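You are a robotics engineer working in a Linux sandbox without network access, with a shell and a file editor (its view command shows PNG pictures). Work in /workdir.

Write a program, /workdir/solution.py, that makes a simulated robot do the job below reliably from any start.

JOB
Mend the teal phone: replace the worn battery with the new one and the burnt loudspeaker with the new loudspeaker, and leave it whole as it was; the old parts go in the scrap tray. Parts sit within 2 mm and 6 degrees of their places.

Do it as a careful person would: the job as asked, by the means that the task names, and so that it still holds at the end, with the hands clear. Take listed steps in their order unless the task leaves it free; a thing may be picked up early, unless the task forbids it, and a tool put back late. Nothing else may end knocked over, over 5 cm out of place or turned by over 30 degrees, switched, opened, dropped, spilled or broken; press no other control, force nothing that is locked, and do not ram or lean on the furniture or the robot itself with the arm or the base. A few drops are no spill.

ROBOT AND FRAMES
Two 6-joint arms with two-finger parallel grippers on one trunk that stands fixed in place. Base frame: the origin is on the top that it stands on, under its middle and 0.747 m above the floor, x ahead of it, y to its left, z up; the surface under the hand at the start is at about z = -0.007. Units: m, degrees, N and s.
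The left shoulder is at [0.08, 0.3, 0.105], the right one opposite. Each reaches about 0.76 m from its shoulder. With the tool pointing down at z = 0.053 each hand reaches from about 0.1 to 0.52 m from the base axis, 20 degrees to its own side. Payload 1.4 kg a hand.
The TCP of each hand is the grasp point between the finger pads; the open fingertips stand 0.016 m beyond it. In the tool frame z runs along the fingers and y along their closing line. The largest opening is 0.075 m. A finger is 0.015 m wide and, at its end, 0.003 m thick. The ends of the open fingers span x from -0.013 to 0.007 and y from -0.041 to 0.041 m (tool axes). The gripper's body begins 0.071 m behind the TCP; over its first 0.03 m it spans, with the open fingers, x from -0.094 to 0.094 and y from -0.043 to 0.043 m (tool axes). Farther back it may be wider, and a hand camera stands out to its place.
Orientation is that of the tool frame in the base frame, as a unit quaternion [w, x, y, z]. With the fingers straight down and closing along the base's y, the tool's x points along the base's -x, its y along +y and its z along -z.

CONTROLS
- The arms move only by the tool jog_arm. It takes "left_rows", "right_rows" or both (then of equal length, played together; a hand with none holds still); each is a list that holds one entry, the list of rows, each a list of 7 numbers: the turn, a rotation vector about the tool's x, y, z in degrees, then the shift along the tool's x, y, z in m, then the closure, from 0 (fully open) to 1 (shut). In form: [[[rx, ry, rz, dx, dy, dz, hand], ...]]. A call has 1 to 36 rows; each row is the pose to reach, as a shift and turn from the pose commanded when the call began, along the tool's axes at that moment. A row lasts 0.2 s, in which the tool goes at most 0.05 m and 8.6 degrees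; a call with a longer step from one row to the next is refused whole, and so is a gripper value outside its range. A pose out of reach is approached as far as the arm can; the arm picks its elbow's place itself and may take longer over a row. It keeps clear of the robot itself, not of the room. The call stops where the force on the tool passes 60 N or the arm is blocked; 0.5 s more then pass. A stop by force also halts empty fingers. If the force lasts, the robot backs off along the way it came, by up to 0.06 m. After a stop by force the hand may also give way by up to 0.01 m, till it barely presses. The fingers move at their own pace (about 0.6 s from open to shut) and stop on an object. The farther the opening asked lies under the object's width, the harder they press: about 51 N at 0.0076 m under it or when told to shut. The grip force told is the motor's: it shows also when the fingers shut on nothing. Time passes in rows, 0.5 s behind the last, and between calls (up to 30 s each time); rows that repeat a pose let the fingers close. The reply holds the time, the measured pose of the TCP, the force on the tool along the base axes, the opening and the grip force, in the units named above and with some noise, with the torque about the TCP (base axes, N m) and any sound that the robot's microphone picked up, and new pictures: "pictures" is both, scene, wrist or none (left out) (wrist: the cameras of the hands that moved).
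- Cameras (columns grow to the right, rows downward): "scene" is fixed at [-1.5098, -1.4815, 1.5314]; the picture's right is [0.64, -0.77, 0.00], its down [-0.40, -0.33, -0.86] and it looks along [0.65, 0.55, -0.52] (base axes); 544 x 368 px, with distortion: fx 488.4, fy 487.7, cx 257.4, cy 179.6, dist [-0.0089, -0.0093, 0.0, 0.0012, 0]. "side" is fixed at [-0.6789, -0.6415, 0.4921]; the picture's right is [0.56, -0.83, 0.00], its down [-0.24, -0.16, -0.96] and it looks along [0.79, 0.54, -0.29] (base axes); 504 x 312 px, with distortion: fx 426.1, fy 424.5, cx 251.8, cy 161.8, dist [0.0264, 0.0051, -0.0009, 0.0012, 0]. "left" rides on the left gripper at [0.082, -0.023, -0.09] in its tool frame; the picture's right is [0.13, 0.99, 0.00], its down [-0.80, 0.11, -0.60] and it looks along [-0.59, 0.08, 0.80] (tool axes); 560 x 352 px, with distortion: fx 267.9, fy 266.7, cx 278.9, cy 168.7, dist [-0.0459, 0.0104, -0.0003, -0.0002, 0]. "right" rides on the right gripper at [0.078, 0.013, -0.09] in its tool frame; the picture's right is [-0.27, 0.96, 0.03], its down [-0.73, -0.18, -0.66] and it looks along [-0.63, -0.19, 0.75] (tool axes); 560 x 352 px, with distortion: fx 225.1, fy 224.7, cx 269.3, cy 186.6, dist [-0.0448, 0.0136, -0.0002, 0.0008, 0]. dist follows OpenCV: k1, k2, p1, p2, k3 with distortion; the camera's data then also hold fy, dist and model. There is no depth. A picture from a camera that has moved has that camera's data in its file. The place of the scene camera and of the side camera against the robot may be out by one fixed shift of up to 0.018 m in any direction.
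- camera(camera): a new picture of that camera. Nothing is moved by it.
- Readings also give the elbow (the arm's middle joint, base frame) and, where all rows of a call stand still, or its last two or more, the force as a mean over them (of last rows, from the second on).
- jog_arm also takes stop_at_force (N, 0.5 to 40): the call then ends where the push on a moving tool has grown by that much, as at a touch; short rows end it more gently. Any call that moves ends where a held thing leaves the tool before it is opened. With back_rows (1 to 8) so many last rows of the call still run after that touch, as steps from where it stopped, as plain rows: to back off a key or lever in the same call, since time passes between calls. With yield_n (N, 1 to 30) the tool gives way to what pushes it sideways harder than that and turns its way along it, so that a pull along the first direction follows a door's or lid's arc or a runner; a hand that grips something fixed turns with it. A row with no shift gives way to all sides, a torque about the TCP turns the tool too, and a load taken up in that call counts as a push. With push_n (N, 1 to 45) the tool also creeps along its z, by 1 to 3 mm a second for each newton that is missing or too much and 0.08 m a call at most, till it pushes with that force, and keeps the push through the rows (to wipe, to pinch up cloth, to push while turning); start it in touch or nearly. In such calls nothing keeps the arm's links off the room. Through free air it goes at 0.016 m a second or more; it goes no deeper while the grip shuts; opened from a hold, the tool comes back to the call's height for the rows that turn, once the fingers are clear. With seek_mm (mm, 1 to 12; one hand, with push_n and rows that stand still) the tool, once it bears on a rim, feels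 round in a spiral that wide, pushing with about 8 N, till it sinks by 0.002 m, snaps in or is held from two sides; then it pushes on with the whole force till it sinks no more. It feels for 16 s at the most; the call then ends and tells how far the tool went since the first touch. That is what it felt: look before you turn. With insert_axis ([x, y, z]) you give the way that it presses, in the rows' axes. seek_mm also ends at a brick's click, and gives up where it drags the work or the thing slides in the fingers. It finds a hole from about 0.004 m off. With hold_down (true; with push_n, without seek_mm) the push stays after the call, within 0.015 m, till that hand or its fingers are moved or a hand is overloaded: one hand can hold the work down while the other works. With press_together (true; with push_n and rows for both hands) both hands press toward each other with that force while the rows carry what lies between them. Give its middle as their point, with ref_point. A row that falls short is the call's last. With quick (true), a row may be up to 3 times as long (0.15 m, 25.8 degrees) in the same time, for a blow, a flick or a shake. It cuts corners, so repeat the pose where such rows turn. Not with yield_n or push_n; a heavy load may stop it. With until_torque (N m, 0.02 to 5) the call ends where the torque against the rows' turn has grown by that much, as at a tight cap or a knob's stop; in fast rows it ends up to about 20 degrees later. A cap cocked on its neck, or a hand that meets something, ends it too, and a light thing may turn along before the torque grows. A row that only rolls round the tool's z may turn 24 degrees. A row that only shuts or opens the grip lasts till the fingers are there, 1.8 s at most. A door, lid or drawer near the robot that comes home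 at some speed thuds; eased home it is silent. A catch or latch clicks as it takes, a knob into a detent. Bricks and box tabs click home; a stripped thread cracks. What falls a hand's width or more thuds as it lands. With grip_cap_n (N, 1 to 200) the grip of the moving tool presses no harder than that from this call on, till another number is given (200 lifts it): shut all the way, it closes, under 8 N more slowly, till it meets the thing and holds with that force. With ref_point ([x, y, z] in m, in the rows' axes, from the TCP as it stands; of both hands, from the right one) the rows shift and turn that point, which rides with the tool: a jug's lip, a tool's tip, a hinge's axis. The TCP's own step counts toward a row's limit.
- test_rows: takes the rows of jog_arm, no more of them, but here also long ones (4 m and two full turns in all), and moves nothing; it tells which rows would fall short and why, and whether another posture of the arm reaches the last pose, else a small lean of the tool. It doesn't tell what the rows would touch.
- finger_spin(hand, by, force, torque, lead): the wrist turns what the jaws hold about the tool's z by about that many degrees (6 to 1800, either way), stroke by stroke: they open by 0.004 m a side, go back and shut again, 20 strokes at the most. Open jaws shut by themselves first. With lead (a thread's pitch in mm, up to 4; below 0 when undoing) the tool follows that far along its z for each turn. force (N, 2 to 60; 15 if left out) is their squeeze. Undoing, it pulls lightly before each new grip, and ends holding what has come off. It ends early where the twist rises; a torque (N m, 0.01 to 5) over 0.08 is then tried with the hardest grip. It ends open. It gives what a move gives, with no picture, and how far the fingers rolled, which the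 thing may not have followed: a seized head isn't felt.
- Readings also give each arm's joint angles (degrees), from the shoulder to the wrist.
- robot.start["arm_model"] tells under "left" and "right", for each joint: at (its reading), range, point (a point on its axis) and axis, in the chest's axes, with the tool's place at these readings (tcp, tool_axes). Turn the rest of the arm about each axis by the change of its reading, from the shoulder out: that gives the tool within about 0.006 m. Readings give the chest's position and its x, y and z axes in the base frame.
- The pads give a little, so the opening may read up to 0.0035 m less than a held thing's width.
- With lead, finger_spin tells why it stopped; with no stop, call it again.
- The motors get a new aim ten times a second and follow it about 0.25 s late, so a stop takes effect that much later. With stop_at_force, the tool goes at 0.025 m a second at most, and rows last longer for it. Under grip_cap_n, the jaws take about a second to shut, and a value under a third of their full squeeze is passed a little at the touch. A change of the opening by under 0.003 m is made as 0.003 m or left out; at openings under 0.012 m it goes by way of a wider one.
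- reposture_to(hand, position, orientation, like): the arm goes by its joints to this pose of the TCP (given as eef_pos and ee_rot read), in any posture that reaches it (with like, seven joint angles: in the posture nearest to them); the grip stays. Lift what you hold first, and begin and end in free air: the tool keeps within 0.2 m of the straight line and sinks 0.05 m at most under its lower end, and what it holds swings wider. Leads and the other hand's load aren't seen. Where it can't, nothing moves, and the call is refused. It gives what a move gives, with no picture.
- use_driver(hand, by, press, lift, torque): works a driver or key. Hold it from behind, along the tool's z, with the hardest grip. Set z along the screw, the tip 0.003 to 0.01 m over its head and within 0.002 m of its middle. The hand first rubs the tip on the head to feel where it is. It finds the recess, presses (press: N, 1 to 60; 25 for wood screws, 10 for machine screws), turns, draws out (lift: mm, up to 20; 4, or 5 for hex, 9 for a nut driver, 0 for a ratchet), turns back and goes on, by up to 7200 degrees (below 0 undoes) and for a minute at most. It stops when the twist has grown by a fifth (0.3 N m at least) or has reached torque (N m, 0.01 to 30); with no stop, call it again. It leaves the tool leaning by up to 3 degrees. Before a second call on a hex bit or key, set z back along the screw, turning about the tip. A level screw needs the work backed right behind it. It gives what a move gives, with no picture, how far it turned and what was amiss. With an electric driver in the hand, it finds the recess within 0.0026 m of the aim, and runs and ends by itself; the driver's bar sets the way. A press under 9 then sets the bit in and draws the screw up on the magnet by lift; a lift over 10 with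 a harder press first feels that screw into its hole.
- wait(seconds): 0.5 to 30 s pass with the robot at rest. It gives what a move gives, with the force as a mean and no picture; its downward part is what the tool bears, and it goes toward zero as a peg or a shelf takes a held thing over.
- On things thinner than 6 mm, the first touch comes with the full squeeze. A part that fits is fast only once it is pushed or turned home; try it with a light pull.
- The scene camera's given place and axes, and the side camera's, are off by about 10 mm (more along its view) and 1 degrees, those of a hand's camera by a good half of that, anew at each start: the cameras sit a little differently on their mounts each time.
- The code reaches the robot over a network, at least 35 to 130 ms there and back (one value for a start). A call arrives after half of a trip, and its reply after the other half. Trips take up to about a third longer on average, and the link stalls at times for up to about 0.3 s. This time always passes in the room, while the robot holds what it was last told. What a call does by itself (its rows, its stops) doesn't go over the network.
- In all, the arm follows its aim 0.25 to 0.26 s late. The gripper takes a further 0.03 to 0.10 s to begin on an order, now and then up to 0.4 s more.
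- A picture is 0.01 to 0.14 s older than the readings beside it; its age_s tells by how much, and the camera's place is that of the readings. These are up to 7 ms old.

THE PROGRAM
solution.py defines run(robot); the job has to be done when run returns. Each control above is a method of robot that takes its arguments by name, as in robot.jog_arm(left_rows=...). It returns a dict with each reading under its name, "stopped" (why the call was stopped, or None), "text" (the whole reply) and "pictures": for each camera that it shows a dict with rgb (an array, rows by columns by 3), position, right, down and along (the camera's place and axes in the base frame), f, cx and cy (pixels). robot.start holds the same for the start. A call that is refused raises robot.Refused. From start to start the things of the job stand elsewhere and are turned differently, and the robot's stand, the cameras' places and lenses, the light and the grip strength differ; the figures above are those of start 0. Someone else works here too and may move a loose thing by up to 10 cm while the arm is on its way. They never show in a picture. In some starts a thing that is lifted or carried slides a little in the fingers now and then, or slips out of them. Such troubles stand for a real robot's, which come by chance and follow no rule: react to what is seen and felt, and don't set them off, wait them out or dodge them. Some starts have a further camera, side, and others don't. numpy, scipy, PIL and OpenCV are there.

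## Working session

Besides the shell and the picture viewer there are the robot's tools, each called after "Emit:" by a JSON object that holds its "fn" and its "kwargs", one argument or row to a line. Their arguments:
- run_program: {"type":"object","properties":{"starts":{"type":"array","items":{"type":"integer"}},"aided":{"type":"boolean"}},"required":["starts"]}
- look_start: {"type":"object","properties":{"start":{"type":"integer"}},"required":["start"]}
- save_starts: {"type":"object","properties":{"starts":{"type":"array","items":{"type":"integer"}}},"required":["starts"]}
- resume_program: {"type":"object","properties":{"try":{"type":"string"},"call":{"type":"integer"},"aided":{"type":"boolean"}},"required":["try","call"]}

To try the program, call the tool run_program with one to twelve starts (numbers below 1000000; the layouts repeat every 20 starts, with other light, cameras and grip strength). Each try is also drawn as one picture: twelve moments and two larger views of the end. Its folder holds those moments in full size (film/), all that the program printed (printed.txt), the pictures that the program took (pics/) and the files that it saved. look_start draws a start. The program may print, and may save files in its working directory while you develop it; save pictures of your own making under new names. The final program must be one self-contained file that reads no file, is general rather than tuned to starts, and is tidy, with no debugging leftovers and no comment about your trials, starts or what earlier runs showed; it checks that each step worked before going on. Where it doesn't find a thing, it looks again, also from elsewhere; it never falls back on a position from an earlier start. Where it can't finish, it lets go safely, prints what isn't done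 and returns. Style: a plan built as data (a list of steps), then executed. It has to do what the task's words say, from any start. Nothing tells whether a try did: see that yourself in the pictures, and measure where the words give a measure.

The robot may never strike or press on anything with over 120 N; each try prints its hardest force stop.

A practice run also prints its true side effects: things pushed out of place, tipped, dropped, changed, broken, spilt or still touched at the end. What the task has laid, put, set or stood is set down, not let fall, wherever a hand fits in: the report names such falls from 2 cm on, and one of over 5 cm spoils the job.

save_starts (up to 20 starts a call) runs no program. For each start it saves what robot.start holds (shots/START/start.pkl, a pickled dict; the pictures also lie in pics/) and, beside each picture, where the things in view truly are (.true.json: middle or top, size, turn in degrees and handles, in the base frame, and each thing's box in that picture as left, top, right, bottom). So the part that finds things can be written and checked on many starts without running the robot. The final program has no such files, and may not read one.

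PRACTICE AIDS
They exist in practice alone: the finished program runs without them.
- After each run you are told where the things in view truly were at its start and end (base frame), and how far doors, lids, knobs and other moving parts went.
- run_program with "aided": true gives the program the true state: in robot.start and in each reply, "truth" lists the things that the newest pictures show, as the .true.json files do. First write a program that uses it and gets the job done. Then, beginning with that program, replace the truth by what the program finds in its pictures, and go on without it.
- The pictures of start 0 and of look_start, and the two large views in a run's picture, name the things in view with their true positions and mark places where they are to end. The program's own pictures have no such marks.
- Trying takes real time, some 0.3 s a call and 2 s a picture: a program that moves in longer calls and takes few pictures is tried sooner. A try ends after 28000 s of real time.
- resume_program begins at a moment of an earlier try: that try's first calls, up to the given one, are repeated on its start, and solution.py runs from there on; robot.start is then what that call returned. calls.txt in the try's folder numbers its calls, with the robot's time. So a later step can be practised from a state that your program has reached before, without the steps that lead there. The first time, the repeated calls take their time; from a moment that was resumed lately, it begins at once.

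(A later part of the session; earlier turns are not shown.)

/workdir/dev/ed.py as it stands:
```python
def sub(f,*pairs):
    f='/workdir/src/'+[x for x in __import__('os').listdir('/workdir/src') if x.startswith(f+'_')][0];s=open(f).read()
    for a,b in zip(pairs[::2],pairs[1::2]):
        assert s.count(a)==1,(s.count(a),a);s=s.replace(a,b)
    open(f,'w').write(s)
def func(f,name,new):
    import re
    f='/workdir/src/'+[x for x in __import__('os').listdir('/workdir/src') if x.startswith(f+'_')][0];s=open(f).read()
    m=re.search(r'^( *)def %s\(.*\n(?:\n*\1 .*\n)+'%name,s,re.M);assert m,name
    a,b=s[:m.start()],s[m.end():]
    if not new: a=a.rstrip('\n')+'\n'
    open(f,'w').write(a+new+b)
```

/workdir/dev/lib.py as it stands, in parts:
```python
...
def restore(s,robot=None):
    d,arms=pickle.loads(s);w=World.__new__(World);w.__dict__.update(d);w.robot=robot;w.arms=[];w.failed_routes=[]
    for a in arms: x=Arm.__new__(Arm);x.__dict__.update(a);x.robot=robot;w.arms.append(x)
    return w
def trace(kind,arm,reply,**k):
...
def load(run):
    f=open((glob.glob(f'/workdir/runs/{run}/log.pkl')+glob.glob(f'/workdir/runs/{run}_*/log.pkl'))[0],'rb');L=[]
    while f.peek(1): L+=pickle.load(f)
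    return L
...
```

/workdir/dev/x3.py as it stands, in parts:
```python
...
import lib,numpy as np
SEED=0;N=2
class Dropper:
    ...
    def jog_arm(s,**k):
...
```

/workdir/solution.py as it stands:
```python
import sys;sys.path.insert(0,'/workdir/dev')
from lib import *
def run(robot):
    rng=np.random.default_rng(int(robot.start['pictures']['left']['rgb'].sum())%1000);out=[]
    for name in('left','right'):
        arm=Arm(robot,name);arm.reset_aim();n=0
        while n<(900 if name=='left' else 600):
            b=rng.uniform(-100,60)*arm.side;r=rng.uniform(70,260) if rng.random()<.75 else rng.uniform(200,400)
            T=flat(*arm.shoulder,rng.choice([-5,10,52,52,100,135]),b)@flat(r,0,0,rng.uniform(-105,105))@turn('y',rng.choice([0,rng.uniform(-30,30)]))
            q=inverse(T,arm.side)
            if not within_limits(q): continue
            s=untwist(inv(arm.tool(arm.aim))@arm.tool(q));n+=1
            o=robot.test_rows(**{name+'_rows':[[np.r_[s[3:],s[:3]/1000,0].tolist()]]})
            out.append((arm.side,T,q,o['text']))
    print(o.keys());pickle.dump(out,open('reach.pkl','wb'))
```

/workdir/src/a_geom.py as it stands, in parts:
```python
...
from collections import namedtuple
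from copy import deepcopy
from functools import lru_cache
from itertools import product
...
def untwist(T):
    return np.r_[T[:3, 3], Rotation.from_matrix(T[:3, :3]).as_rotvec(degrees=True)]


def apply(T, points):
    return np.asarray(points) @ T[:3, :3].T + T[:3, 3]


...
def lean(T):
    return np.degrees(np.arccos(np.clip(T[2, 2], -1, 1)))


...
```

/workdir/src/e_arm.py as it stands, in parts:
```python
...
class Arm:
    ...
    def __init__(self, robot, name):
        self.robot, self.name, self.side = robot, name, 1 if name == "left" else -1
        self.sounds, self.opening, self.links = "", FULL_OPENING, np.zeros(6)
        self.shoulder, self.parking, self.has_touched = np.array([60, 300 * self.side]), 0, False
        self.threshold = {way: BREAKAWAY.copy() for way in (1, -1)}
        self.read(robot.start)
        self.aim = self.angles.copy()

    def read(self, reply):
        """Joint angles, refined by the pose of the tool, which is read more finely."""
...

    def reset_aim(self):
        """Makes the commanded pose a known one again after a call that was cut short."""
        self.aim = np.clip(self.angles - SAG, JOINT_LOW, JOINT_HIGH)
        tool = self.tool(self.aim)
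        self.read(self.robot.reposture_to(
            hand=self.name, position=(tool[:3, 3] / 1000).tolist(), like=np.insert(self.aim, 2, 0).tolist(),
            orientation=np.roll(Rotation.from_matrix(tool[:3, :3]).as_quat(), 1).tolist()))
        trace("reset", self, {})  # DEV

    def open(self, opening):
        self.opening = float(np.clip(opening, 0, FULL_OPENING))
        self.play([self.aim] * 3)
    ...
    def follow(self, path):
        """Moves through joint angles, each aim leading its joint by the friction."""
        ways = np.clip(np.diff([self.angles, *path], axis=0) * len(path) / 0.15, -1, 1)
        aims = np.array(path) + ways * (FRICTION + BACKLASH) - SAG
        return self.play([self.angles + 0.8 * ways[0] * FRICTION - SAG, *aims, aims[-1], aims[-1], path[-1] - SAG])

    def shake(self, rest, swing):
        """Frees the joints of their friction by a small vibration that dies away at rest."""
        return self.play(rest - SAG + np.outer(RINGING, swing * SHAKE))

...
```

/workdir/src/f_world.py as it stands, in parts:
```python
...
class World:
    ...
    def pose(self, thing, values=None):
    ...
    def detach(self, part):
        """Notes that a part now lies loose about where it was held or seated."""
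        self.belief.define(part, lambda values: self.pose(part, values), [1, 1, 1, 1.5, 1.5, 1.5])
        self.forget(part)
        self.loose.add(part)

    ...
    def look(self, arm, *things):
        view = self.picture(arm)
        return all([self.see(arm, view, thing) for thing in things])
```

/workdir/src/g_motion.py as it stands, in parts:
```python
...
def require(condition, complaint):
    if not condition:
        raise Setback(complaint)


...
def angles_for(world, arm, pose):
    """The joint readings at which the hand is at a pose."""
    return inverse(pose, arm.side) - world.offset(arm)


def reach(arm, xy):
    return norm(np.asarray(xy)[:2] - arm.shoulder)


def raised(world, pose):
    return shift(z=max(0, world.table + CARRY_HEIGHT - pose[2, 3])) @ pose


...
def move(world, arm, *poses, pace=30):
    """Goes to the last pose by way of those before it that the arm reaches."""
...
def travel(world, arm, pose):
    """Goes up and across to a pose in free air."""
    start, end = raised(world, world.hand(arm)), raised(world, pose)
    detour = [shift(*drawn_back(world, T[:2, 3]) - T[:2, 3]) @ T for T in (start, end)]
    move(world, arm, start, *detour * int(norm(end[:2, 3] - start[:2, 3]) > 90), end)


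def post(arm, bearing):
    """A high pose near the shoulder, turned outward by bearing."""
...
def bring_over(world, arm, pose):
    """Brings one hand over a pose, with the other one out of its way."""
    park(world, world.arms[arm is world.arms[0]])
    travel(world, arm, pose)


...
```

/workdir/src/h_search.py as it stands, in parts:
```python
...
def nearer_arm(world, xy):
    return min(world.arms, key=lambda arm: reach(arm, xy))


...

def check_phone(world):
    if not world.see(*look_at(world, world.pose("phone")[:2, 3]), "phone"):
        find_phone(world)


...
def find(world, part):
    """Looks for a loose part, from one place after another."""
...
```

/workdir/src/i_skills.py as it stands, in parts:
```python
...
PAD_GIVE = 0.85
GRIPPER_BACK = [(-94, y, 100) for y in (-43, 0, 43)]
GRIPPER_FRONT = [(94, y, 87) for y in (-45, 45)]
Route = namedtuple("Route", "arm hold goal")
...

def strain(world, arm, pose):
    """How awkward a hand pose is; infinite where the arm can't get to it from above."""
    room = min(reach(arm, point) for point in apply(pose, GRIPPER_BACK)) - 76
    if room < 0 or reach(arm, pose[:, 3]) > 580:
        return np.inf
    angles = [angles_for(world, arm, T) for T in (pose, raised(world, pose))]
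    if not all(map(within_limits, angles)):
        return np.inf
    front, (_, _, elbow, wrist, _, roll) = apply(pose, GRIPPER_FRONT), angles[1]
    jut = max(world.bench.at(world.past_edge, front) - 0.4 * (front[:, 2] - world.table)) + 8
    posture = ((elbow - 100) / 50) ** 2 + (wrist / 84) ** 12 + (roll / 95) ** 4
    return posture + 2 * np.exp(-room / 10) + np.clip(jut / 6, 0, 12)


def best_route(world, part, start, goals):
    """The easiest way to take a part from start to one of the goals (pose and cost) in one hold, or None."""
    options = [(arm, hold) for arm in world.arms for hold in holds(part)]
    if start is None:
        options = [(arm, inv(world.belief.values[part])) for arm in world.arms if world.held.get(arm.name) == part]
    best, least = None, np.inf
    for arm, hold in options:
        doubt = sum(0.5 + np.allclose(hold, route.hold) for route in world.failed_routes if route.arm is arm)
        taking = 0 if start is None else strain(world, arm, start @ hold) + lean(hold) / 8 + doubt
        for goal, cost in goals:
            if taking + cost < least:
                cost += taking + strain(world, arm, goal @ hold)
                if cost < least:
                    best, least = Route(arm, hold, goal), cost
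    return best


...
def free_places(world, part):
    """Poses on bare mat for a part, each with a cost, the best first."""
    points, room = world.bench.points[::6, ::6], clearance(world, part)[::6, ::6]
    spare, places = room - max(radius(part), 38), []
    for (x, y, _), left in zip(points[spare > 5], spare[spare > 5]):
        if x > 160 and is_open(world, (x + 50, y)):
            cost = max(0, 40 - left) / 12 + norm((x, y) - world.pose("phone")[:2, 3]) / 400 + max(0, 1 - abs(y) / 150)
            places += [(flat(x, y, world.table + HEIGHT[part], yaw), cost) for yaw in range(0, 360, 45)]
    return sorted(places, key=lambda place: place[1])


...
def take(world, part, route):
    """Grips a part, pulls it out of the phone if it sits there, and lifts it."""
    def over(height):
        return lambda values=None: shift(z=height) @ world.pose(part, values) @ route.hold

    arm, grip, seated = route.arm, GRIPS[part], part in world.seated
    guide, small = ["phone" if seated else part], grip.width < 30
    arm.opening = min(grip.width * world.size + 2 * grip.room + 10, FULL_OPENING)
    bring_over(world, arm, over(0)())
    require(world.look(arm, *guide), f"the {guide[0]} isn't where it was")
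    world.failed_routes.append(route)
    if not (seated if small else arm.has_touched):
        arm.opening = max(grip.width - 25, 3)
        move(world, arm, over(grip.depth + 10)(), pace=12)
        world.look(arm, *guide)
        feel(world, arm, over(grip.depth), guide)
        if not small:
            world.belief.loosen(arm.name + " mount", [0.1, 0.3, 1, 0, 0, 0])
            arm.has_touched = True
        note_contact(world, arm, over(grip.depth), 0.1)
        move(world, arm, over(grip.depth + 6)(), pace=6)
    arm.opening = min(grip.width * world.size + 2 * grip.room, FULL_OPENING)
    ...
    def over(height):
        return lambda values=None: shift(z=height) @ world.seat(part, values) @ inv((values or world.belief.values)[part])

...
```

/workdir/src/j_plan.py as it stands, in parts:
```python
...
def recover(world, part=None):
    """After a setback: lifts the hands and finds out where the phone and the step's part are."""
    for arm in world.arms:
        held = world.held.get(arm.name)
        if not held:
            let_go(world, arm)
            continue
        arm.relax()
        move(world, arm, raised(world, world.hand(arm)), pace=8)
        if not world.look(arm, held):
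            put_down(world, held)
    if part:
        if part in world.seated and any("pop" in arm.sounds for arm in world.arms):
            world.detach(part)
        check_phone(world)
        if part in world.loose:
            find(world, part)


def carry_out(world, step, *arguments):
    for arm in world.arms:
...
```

```bash
cd /workdir/dev; python3 - <<'E'
from ed import *
sub('a','from copy import deepcopy\n','from contextlib import suppress\nfrom copy import deepcopy\n')
sub('e','''        self.aim = self.angles.copy()
''','''        self.aim, self.aim_is_sure = self.angles, True
''')
func('e','play','''    def rows(self, aims):
        """The argument that has the robot go through joint aims."""
        steps = [untwist(inv(self.tool(self.aim)) @ self.tool(aim)) for aim in aims]
        closure = 1 - self.opening / FULL_OPENING
        return {f"{self.name}_rows": [[np.r_[step[3:], step[:3] / 1000, closure].tolist() for step in steps]]}

    def clears_robot(self, angles):
        return "no clear posture" not in self.robot.test_rows(**self.rows([angles]))["text"]

    def play(self, aims):
        """Plays joint aims, five a second, till they have all run or a call is cut short."""
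        for first in range(0, len(aims), 36):
            chunk = aims[first:first + 36]
            reply = self.robot.jog_arm(**self.rows(chunk), quick=True)
            self.read(reply)
            self.aim = np.array(chunk[-1])
            trace("play", self, reply, rows=len(chunk))  # DEV
            if reply["stopped"] or any("out of reach" in key for key in reply):
                self.aim, self.aim_is_sure = self.angles, False
                return
''')
func('e','reset_aim','''    def reset_aim(self):
        """Makes the commanded pose a known one again after a call that was cut short."""
        aim = np.clip(self.angles - SAG, JOINT_LOW, JOINT_HIGH)
        tool = self.tool(aim)
        with suppress(self.robot.Refused):
            self.read(self.robot.reposture_to(
                hand=self.name, position=(tool[:3, 3] / 1000).tolist(), like=np.insert(aim, 2, 0).tolist(),
                orientation=np.roll(Rotation.from_matrix(tool[:3, :3]).as_quat(), 1).tolist()))
            self.aim, self.aim_is_sure = aim, True
        trace("reset", self, {"sure": self.aim_is_sure})  # DEV
''')
sub('e','        return self.play([self.angles + 0.8','        self.play([self.angles + 0.8','        return self.play(rest - SAG','        self.play(rest - SAG',
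'''    def clears_robot(self, angles):
''','''    def clears_robot(self, angles):
        trace("test", self, {})  # DEV
''')
sub('g','''    move(world, arm, start, *detour * int(norm(end[:2, 3] - start[:2, 3]) > 90), end)
''','''    move(world, arm, start, *detour * int(norm(end[:2, 3] - start[:2, 3]) > 90), end)
    if not arm.aim_is_sure:
        arm.reset_aim()
''')
sub('i','''GRIPPER_BACK = [(-94, y, 100) for y in (-43, 0, 43)]
''','''GRIPPER_CORE = [(17, 20, 45), (17, -20, 45), (-50, 0, 120)]
''','''def strain(world, arm, pose):''','''def elbow_room(arm, pose):
    """Roughly how far a hand at a pose keeps off its shoulder and the trunk."""
    core = apply(pose, GRIPPER_CORE)
    return min(np.hypot(norm(core[:, :2] - xy, axis=1), np.maximum(core[:, 2] - top, 0)).min() - width
               for xy, top, width in ((arm.shoulder, 78, 118), ((0, 0), 60, 100)))


def is_clear(world, arm, pose):
    """Where a pose is near the robot's body, asks the robot whether the arm gets there and up from there."""
    return all(elbow_room(arm, T) > 40 or arm.clears_robot(angles_for(world, arm, T)) for T in (pose, raised(world, pose)))


def strain(world, arm, pose):''','''    room = min(reach(arm, point) for point in apply(pose, GRIPPER_BACK)) - 76
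    if room < 0 or''','''    room = elbow_room(arm, pose)
    if room < -25 or''','2 * np.exp(-room / 10)','3 * np.exp(-room / 16)',
'''        for goal, cost in goals:
            if taking + cost < least:
                cost += taking + strain(world, arm, goal @ hold)
                if cost < least:
                    best, least = Route(arm, hold, goal), cost
''','''        for goal, cost in goals:
            if taking + cost < least and (cost := cost + taking + strain(world, arm, goal @ hold)) < least:
                if start is not None and not (best and best.hold is hold or is_clear(world, arm, start @ hold)):
                    break
                best, least = Route(arm, hold, goal), cost
''',
'''    bring_over(world, arm, over(0)())
    require(world.look(arm, *guide), f"the {guide[0]} isn't where it was")
    world.failed_routes.append(route)
''','''    world.failed_routes.append(route)
    bring_over(world, arm, over(0)())
    require(world.look(arm, *guide), f"the {guide[0]} isn't where it was")
''',
'''            cost = max(0, 40 - left) / 12 + norm((x, y) - world.pose("phone")[:2, 3]) / 400 + max(0, 1 - abs(y) / 150)
''','''            cramped = max(0, 40 - left) / 12 + max(0, 190 - reach(nearer_arm(world, (x, y)), (x, y))) / 20
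            cost = cramped + norm((x, y) - world.pose("phone")[:2, 3]) / 400 + max(0, 1 - abs(y) / 150)
''')
sub('j','''        check_phone(world)
        if part in world.loose:
            find(world, part)
''','''        if part in world.loose:
            find(world, part)
        with suppress(Setback):
            check_phone(world)
''')
E
sed -i 's/SEED=0;N=2/SEED=1;N=4/' x3.py; cp x3.py ../solution.py
python3 - <<'E'
import sys;sys.path.insert(0,'/workdir/dev')
from lib import *
import lib
lib.is_clear=lambda *a:True
for r in ['033_start108','033_start103','033_start19','033_start109','032_start17','032_start30','032_start6']:
    L=[e for e in load(r) if e['kind']=='step' and e['step']==('set_aside','shell')];w=restore(L[0]['world']);o=[]
    for p in('shell','upper cover','lower cover'):
        t=time.time();R=best_route(w,p,w.pose(p),free_places(w,p));w.detach(p);w.belief.values[p]=R.goal;o.append('%s %.0f,%.0f room %.0f l%.0f'%(R.arm.name[0],*R.goal[:2,3],elbow_room(R.arm,R.goal@R.hold),lean(R.hold)))
    for p in('worn battery','burnt speaker','new battery','new speaker'):
        R=best_route(w,p,w.pose(p),(seat_places if 'new' in p else tray_places)(w,p));o.append(R and '%s %.0f l%.0f'%(R.arm.name[0],min(elbow_room(R.arm,T@R.hold) for T in(R.goal,w.pose(p))),lean(R.hold)))
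    print(r,o)
E
```

```text
033_start108 ['l 168,-44 room 60 l0', 'l 168,484 room 59 l0', 'l 288,4 room 146 l0', 'r 132 l12', 'r 127 l6', 'l 25 l6', 'l 77 l0']
033_start103 ['l 312,364 room 98 l0', 'l 240,484 room 94 l0', 'l 192,-68 room 68 l0', 'r 69 l0', 'r 75 l0', 'l 8 l12', 'l 34 l0']
033_start19 ['l 312,244 room 96 l0', 'l 288,364 room 71 l6', 'r 288,-140 room 116 l0', 'r 203 l6', 'r 185 l0', 'l 82 l0', None]
033_start109 ['l 360,196 room 134 l12', 'r 240,-260 room 48 l0', 'r 168,124 room 79 l0', 'r 62 l0', 'r 66 l0', 'r 126 l0', 'r 79 l0']
032_start17 ['l 264,292 room 59 l0', 'l 216,460 room 61 l0', 'r 312,-140 room 136 l0', 'r 202 l6', 'r 182 l0', 'l 78 l0', None]
032_start30 ['l 240,388 room 69 l0', 'r 264,-164 room 82 l0', 'r 216,-476 room 71 l0', 'r 115 l0', 'r 109 l0', 'l 95 l0', 'l 115 l0']
032_start6 ['r 168,100 room 72 l0', 'r 240,-212 room 45 l0', 'l 312,220 room 104 l0', 'r 53 l0', 'r 62 l0', 'r 144 l0', 'l 118 l0']
```

Emit:
{"fn": "run_program", "kwargs": {
  "starts": [103,104,108,111,112,113,117,118]
}}

```text
start 103: the program ran to its end; ended at 1048 s after 662 calls; force stops 0; side effects: none; picture: runs/035_start103/film.png
truly, at the start (base frame, m): phone frame middle [0.269, 0.062, 0.025], turned -98.0 degrees; battery middle [0.188, 0.252, 0.007], turned -91.0 degrees; loudspeaker middle [0.209, 0.196, 0.007], turned -67.0 degrees; back shell middle [0.269, 0.062, 0.028], turned -98.0 degrees; scrap top [0.258, -0.229, -0.004], turned -95.0 degrees; scrap tray middle [0.258, -0.229, 0.005], turned -95.0 degrees; air duster can middle [0.536, -0.464, 0.077], turned -148.0 degrees; parts rest middle [0.194, 0.229, -0.002], turned -65.0 degrees; leaflet middle [0.527, 0.066, 0.118], turned -103.0 degrees; shell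 carton middle [0.598, 0.526, 0.083], turned -109.0 degrees; shell carton middle [0.603, 0.53, 0.047], turned -104.0 degrees; shell carton middle [0.607, 0.533, 0.01], turned -111.0 degrees
truly, at the end (base frame, m): phone frame middle [0.269, 0.062, 0.025], turned -98.0 degrees; camera module middle [0.323, 0.071, 0.027], turned -98.0 degrees; battery middle [0.262, 0.063, 0.028], turned -98.0 degrees; loudspeaker middle [0.29, 0.271, -0.006], turned -180.0 degrees; large board cover middle [0.241, 0.485, -0.005], turned -45.0 degrees; narrow bottom cover middle [0.199, -0.065, -0.005], turned 135.0 degrees; back shell middle [0.311, 0.366, -0.004], turned -89.0 degrees; worn battery middle [0.259, -0.178, 0.009], turned -97.0 degrees; burnt loudspeaker middle [0.255, -0.267, -0.002], turned -120.0 degrees; scrap top [0.258, -0.229, -0.004], turned -95.0 degrees; scrap tray middle [0.258, -0.229, 0.005], turned -95.0 degrees; parts rest middle [0.194, 0.229, -0.002], turned -65.0 degrees; air duster can middle [0.536, -0.464, 0.077], turned -148.0 degrees; shell carton middle [0.598, 0.526, 0.083], turned -109.0 degrees; shell carton middle [0.603, 0.53, 0.047], turned -104.0 degrees

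start 104: the program ran to its end; ended at 798 s after 517 calls; force stops 0; side effects: none; picture: runs/035_start104/film.png
truly, at the start (base frame, m): phone frame middle [0.294, 0.107, 0.029], turned -82.0 degrees; battery middle [0.212, 0.299, 0.011], turned -78.0 degrees; loudspeaker middle [0.235, 0.236, 0.011], turned 127.0 degrees; back shell middle [0.294, 0.107, 0.032], turned -82.0 degrees; scrap top [0.363, -0.181, 0.001], turned -82.0 degrees; leaflet middle [0.523, 0.235, 0.138], turned -71.0 degrees; scrap tray middle [0.363, -0.181, 0.01], turned -82.0 degrees; parts rest middle [0.223, 0.271, 0.003], turned -71.0 degrees; air duster can middle [0.609, -0.354, 0.08], turned -115.0 degrees; shell carton middle [0.459, 0.623, 0.08], turned -50.0 degrees; shell carton middle [0.458, 0.628, 0.047], turned -45.0 degrees; shell carton middle [0.457, 0.634, 0.014], turned -52.0 degrees
truly, at the end (base frame, m): phone frame middle [0.294, 0.107, 0.029], turned -82.0 degrees; battery middle [0.288, 0.106, 0.032], turned -82.0 degrees; loudspeaker middle [0.246, 0.089, 0.032], turned -82.0 degrees; back shell middle [0.294, 0.107, 0.032], turned -82.0 degrees; worn battery middle [0.363, -0.158, 0.003], turned -62.0 degrees; burnt loudspeaker middle [0.353, -0.171, 0.007], turned -134.0 degrees; scrap top [0.363, -0.181, 0.001], turned -82.0 degrees; parts rest middle [0.223, 0.271, 0.003], turned -71.0 degrees; scrap tray middle [0.363, -0.181, 0.01], turned -82.0 degrees; shell carton middle [0.459, 0.623, 0.08], turned -50.0 degrees; shell carton middle [0.458, 0.628, 0.047], turned -45.0 degrees; shell carton middle [0.457, 0.634, 0.014], turned -52.0 degrees; leaflet middle [0.523, 0.235, 0.138], turned -71.0 degrees; air duster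 can middle [0.609, -0.354, 0.08], turned -115.0 degrees

start 108: the program ran to its end; ended at 837 s after 535 calls; force stops 0; side effects: none; picture: runs/035_start108/film.png
truly, at the start (base frame, m): phone frame middle [0.264, 0.128, 0.026], turned -79.0 degrees; battery middle [0.206, 0.385, 0.007], turned -49.0 degrees; loudspeaker middle [0.259, 0.343, 0.007], turned -50.0 degrees; back shell middle [0.264, 0.128, 0.03], turned -79.0 degrees; scrap top [0.342, -0.162, -0.004], turned -79.0 degrees; scrap tray middle [0.342, -0.162, 0.005], turned -79.0 degrees; parts rest middle [0.23, 0.369, -0.002], turned -45.0 degrees; air duster can middle [0.641, -0.308, 0.085], turned -104.0 degrees; leaflet middle [0.524, 0.06, 0.126], turned -90.0 degrees; shell carton middle [0.442, 0.653, 0.08], turned -45.0 degrees; shell carton middle [0.441, 0.659, 0.045], turned -40.0 degrees; shell carton middle [0.439, 0.665, 0.01], turned -47.0 degrees; wire spool middle [0.664, -0.559, 0.006], turned -129.0 degrees
truly, at the end (base frame, m): phone frame middle [0.264, 0.128, 0.026], turned -79.0 degrees; battery middle [0.257, 0.126, 0.029], turned -79.0 degrees; back shell middle [0.264, 0.128, 0.03], turned -79.0 degrees; worn battery middle [0.338, -0.137, -0.002], turned -61.0 degrees; burnt loudspeaker middle [0.36, -0.201, -0.002], turned 150.0 degrees; scrap top [0.342, -0.162, -0.004], turned -79.0 degrees; parts rest middle [0.23, 0.369, -0.002], turned -45.0 degrees; scrap tray middle [0.342, -0.162, 0.005], turned -79.0 degrees; shell carton middle [0.442, 0.653, 0.08], turned -45.0 degrees; shell carton middle [0.441, 0.659, 0.045], turned -40.0 degrees; shell carton middle [0.439, 0.665, 0.01], turned -47.0 degrees; air duster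 can middle [0.641, -0.308, 0.085], turned -104.0 degrees

start 111: the program ran to its end; ended at 1557 s after 979 calls; force stops 0; side effects: none; picture: runs/035_start111/film.png
truly, at the start (base frame, m): phone frame middle [0.316, 0.067, 0.024], turned -99.0 degrees; battery middle [0.338, 0.347, 0.005], turned -129.0 degrees; loudspeaker middle [0.323, 0.287, 0.005], turned 77.0 degrees; back shell middle [0.316, 0.067, 0.027], turned -99.0 degrees; scrap top [0.295, -0.242, -0.005], turned -92.0 degrees; parts rest middle [0.329, 0.322, -0.003], turned -104.0 degrees; scrap tray middle [0.295, -0.242, 0.004], turned -92.0 degrees; leaflet middle [0.546, 0.137, 0.125], turned -98.0 degrees; air duster can middle [0.549, -0.435, 0.075], turned -118.0 degrees; shell carton middle [0.629, 0.463, 0.081], turned -96.0 degrees; shell carton middle [0.632, 0.467, 0.045], turned -91.0 degrees; shell carton middle [0.636, 0.472, 0.009], turned -98.0 degrees; wire spool middle [0.506, -0.71, 0.006], turned -99.0 degrees
truly, at the end (base frame, m): phone frame middle [0.316, 0.067, 0.024], turned -99.0 degrees; battery middle [0.31, 0.068, 0.026], turned -99.0 degrees; loudspeaker middle [0.263, 0.063, 0.026], turned -98.0 degrees; large board cover middle [0.357, 0.061, 0.027], turned -99.0 degrees; narrow bottom cover middle [0.161, 0.125, -0.006], turned 137.0 degrees; back shell middle [0.183, 0.484, -0.005], turned -45.0 degrees; worn battery middle [0.303, -0.215, -0.003], turned -90.0 degrees; burnt loudspeaker middle [0.303, -0.281, -0.003], turned 1.0 degrees; scrap top [0.295, -0.242, -0.005], turned -92.0 degrees; scrap tray middle [0.295, -0.242, 0.004], turned -92.0 degrees; parts rest middle [0.329, 0.322, -0.003], turned -104.0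 degrees; air duster can middle [0.549, -0.435, 0.075], turned -118.0 degrees

start 112: the program ran to its end; ended at 1065 s after 538 calls; force stops 0; side effects: none; picture: runs/035_start112/film.png
truly, at the start (base frame, m): phone frame middle [0.334, 0.112, 0.027], turned -75.0 degrees; battery middle [0.274, 0.35, 0.009], turned -88.0 degrees; loudspeaker middle [0.279, 0.293, 0.009], turned 105.0 degrees; back shell middle [0.334, 0.112, 0.03], turned -75.0 degrees; scrap top [0.444, -0.164, -0.001], turned -90.0 degrees; leaflet middle [0.547, 0.186, 0.125], turned -69.0 degrees; scrap tray middle [0.444, -0.164, 0.008], turned -90.0 degrees; parts rest middle [0.278, 0.328, 0.001], turned -83.0 degrees; air duster can middle [0.766, -0.266, 0.087], turned -128.0 degrees; shell carton middle [0.481, 0.656, 0.078], turned -61.0 degrees
truly, at the end (base frame, m): phone frame middle [0.334, 0.112, 0.027], turned -75.0 degrees; camera module middle [0.38, 0.141, 0.029], turned -75.0 degrees; battery middle [0.328, 0.111, 0.03], turned -75.0 degrees; loudspeaker middle [0.28, 0.288, 0.009], turned -91.0 degrees; large board cover middle [0.171, 0.099, -0.003], turned -136.0 degrees; narrow bottom cover middle [0.194, 0.456, -0.003], turned -90.0 degrees; back shell middle [0.197, -0.045, -0.001], turned 134.0 degrees; worn battery middle [0.435, -0.157, 0.001], turned -65.0 degrees; burnt loudspeaker middle [0.451, -0.204, 0.001], turned 0.0 degrees; scrap top [0.444, -0.164, -0.001], turned -90.0 degrees; parts rest middle [0.277, 0.332, 0.001], turned -83.0 degrees; shell carton middle [0.481, 0.656, 0.078], turned -61.0 degrees; shell carton middle [0.481, 0.662, 0.045], turned -56.0 degrees; scrap tray middle [0.444, -0.164, 0.008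], turned -90.0 degrees; shell carton middle [0.481, 0.668, 0.012], turned -63.0 degrees; leaflet middle [0.547, 0.186, 0.125], turned -69.0 degrees

start 113: the program ran to its end; ended at 1008 s after 482 calls; force stops 0; side effects: none; picture: runs/035_start113/film.png
truly, at the start (base frame, m): phone frame middle [0.343, -0.093, 0.028], turned -94.0 degrees; battery middle [0.333, 0.131, 0.011], turned -74.0 degrees; loudspeaker middle [0.338, 0.073, 0.011], turned 106.0 degrees; back shell middle [0.343, -0.093, 0.031], turned -94.0 degrees; scrap top [0.324, -0.414, 0.0], turned -95.0 degrees; scrap tray middle [0.324, -0.414, 0.009], turned -95.0 degrees; parts rest middle [0.337, 0.108, 0.002], turned -79.0 degrees; shell carton middle [0.631, 0.373, 0.083], turned -75.0 degrees; shell carton middle [0.633, 0.379, 0.048], turned -70.0 degrees; shell carton middle [0.634, 0.385, 0.014], turned -77.0 degrees; leaflet middle [0.547, -0.023, 0.126], turned -95.0 degrees; air duster can middle [0.586, -0.589, 0.082], turned -44.0 degrees
truly, at the end (base frame, m): phone frame middle [0.343, -0.093, 0.028], turned -94.0 degrees; battery middle [0.337, -0.093, 0.031], turned -94.0 degrees; loudspeaker middle [0.347, 0.033, 0.0], turned -89.0 degrees; large board cover middle [0.311, -0.229, -0.001], turned -89.0 degrees; narrow bottom cover middle [0.165, -0.114, -0.001], turned 0.0 degrees; back shell middle [0.164, 0.055, 0.0], turned 46.0 degrees; worn battery middle [0.327, -0.39, 0.002], turned -91.0 degrees; burnt loudspeaker middle [0.32, -0.454, 0.002], turned 151.0 degrees; scrap top [0.324, -0.414, 0.0], turned -95.0 degrees; scrap tray middle [0.324, -0.414, 0.009], turned -95.0 degrees; parts rest middle [0.337, 0.107, 0.002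], turned -79.0 degrees; shell carton middle [0.631, 0.373, 0.083], turned -75.0 degrees; shell carton middle [0.633, 0.379, 0.048], turned -70.0 degrees; air duster can middle [0.586, -0.589, 0.082], turned -44.0 degrees

start 117: the program ran to its end; ended at 982 s after 609 calls; force stops 0; side effects: none; picture: runs/035_start117/film.png
truly, at the start (base frame, m): phone frame middle [0.355, 0.031, 0.031], turned -76.0 degrees; battery middle [0.196, 0.123, 0.012], turned 102.0 degrees; loudspeaker middle [0.2, 0.056, 0.012], turned 86.0 degrees; back shell middle [0.355, 0.031, 0.034], turned -76.0 degrees; scrap top [0.468, -0.242, 0.0], turned -61.0 degrees; scrap tray middle [0.468, -0.242, 0.008], turned -61.0 degrees; leaflet middle [0.592, 0.158, 0.131], turned -80.0 degrees; shell carton middle [0.477, 0.536, 0.078], turned -38.0 degrees; shell carton middle [0.475, 0.541, 0.046], turned -33.0 degrees; shell carton middle [0.473, 0.546, 0.013], turned -40.0 degrees; parts rest middle [0.198, 0.092, 0.003], turned -82.0 degrees; air duster can middle [0.729, -0.355, 0.093], turned -83.0 degrees
truly, at the end (base frame, m): phone frame middle [0.355, 0.031, 0.031], turned -76.0 degrees; back shell middle [0.355, 0.031, 0.034], turned -76.0 degrees; worn battery middle [0.46, -0.221, 0.002], turned -121.0 degrees; burnt loudspeaker middle [0.48, -0.278, 0.002], turned -60.0 degrees; scrap top [0.468, -0.242, 0.0], turned -61.0 degrees; shell carton middle [0.477, 0.536, 0.078], turned -38.0 degrees; shell carton middle [0.475, 0.541, 0.046], turned -33.0 degrees; shell carton middle [0.473, 0.546, 0.013], turned -40.0 degrees; parts rest middle [0.198, 0.092, 0.003], turned -82.0 degrees; scrap tray middle [0.468, -0.242, 0.008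], turned -61.0 degrees

start 118: the program ran to its end; ended at 1002 s after 621 calls; force stops 0; side effects: none; picture: runs/035_start118/film.png
truly, at the start (base frame, m): phone frame middle [0.339, 0.04, 0.024], turned -85.0 degrees; battery middle [0.321, 0.209, 0.005], turned -33.0 degrees; loudspeaker middle [0.361, 0.154, 0.005], turned -52.0 degrees; back shell middle [0.339, 0.04, 0.027], turned -85.0 degrees; scrap top [0.37, -0.237, -0.006], turned -68.0 degrees; scrap tray middle [0.37, -0.237, 0.002], turned -68.0 degrees; parts rest middle [0.338, 0.184, -0.004], turned -45.0 degrees; leaflet middle [0.547, 0.176, 0.12], turned -84.0 degrees; air duster can middle [0.63, -0.418, 0.085], turned -104.0 degrees; shell carton middle [0.531, 0.563, 0.072], turned -130.0 degrees; shell carton middle [0.537, 0.565, 0.039], turned -125.0 degrees; shell carton middle [0.542, 0.567, 0.007], turned -132.0 degrees
truly, at the end (base frame, m): phone frame middle [0.339, 0.04, 0.024], turned -85.0 degrees; battery middle [0.332, 0.04, 0.026], turned -85.0 degrees; loudspeaker middle [0.288, 0.024, 0.026], turned -85.0 degrees; back shell middle [0.339, 0.04, 0.027], turned -85.0 degrees; worn battery middle [0.362, -0.214, -0.004], turned -63.0 degrees; burnt loudspeaker middle [0.388, -0.273, -0.004], turned -62.0 degrees; scrap top [0.37, -0.237, -0.006], turned -68.0 degrees; scrap tray middle [0.37, -0.237, 0.002], turned -68.0 degrees; parts rest middle [0.338, 0.184, -0.004], turned -45.0 degrees; shell carton middle [0.531, 0.563, 0.072], turned -130.0 degrees; shell carton middle [0.537, 0.565, 0.039], turned -125.0 degrees; shell carton middle [0.542, 0.567, 0.007], turned -132.0 degrees; leaflet middle [0.547, 0.176, 0.12],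 turned -84.0 degrees; air duster can middle [0.63, -0.418, 0.085], turned -104.0 degrees
```

```bash
cd /workdir/dev; cat > s.sh <<'E'
#!/bin/bash
for d in /workdir/runs/$1*; do echo -n "$(basename $d|sed 's/.*_//'): "; grep -E "^Setback|Error|Not done|mended|^ *#[0-9]" $d/trace.txt | awk '/^ *#/{c=$1;if(/leant/)l++;if(/out of reach/)o++;next} /TEST/{t=1;sub(/.*DROP/,"DROP");sub(/ [0-9].*/,"");printf "%s %s; ",c,$0;next} /slipped/&&t{t=0;next} /Not done/{if(n++)next} {sub(/Setback: (the )?/,"");if($0==p){printf "+";next};p=$0;printf "%s %s; ",c,$0} END{if(l)printf " LEANT %d",l;if(o)printf " REACH %d",o;print ""}'; done
E
chmod +x s.sh; ./s.sh 035
```

```text
start103: #177 DROP worn battery; #258 DROP new battery; #330 DROP new speaker; #388 lost sight of the phone or the new speaker; +++#571 new speaker isn't where it was; #650 lost sight of the phone or the new speaker; #662 Not done: install new speaker; 
start104: #112 DROP upper cover; #208 DROP burnt speaker; #227 new battery isn't where it was; #251 DROP new battery; #517 The phone is mended.; 
start108: #112 DROP upper cover; #141 DROP lower cover; #290 DROP new battery; #319 fingers missed the new battery; #535 The phone is mended.; 
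start111: #152 DROP lower cover; #226 DROP burnt speaker; #283 DROP new battery; #479 fingers sit badly on the lower cover; ++++++#979 Not done: install lower cover; 
start112: #86 DROP shell; #184 DROP worn battery; #223 DROP burnt speaker; #288 DROP new battery; #347 new speaker isn't where it was; #386 new speaker is nowhere to be seen; +#451 new speaker isn't where it was; +#509 something blocks the left hand; #533 new speaker isn't where it was; #538 Not done: install new speaker; 
start113: #87 DROP shell; #237 DROP new battery; #286 new speaker isn't where it was; +++#417 new speaker is nowhere to be seen; #448 new speaker isn't where it was; +#482 Not done: install new speaker; 
start117: #170 DROP lower cover; #228 DROP burnt speaker; #286 scrap tray is nowhere to be seen; +#407 DROP new speaker; #609 The phone is mended.; 
start118: #202 DROP burnt speaker; #228 burnt speaker isn't where it was; #347 DROP new speaker; #459 DROP lower cover; #534 DROP shell; #621 The phone is mended.; 
```

```bash
cd /workdir; ls; ls dev src; wc -l src/*; cat dev/s.sh dev/b.sh dev/g.sh; cat dev/build.py
```

```text
dev
lay.py
pics
runs
shots
solution.py
src
start0
dev:
__pycache__
a1.py
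a2.py
a3.py
a4.py
b.sh
base0.py
base1.py
body.pkl
body.py
body2.py
build.py
cal.py
e1.py
e2.py
ed.py
edge.py
exp0.py
f1.py
fingfit.py
g.sh
h.py
kin_fit.py
kp.py
lib.py
mont.py
mos.py
mos2.py
o.py
o1.py
ph0.py
ph1.py
pl.py
plays.pkl
r.sh
resid.py
s.sh
s1.py
s2.py
s3.py
s4.py
sc.py
show.py
show2.py
slabs1.pkl
snaps.py
t1.py
t2.py
t3.pkl
t3.py
t4.py
tips.py
v.py
vis0.py
x1.py
x2.py
x3.py
x4.py
zoom.py
zr.py

src:
a_geom.py
b_model.py
c_vision.py
d_belief.py
e_arm.py
f_world.py
g_motion.py
h_search.py
i_skills.py
j_plan.py
  112 src/a_geom.py
  117 src/b_model.py
  257 src/c_vision.py
   56 src/d_belief.py
  133 src/e_arm.py
  232 src/f_world.py
  152 src/g_motion.py
  155 src/h_search.py
  304 src/i_skills.py
   83 src/j_plan.py
 1601 total
#!/bin/bash
for d in /workdir/runs/$1*; do echo -n "$(basename $d|sed 's/.*_//'): "; grep -E "^Setback|Error|Not done|mended|^ *#[0-9]" $d/trace.txt | awk '/^ *#/{c=$1;if(/leant/)l++;if(/out of reach/)o++;next} /TEST/{t=1;sub(/.*DROP/,"DROP");sub(/ [0-9].*/,"");printf "%s %s; ",c,$0;next} /slipped/&&t{t=0;next} /Not done/{if(n++)next} {sub(/Setback: (the )?/,"");if($0==p){printf "+";next};p=$0;printf "%s %s; ",c,$0} END{if(l)printf " LEANT %d",l;if(o)printf " REACH %d",o;print ""}'; done
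#!/bin/bash
# b.sh run n-th-setback lines
awk -v n=$2 '{print} /^Setback/{if(++k==n)exit}' /workdir/runs/$1/trace.txt | grep -v -E "settle|STATE" | tail -$3 | sed 's/  */ /g; s/| dq.*| F/| F/' | cut -c1-${4:-140}
#!/bin/bash
# g.sh run pattern
for d in /workdir/runs/$1*; do echo "== $(basename $d)"; grep -E "$2|Setback|Error" $d/trace.txt | sed 's/^ *//; s/  */ /g' | cut -c1-${3:-170}; done
import sys,glob
if sys.argv[1]=='final':
    s=''.join(open(f).read().rstrip('\n').lstrip('\n')+'\n\n\n' for f in sorted(glob.glob('/workdir/src/[a-z]_*.py')))
    s=''.join(l for l in s.splitlines(True) if '# DEV' not in l).rstrip('\n')+'\n'
else:
    s="import sys;sys.path.insert(0,'/workdir/dev')\nimport lib\nrun=lib.logged(lib.run)\n"
    if len(sys.argv)>2: s+="lib.RESUME[0]=(%r,%d)\n"%(sys.argv[2],int(sys.argv[3]))
open('/workdir/solution.py','w').write(s)
```

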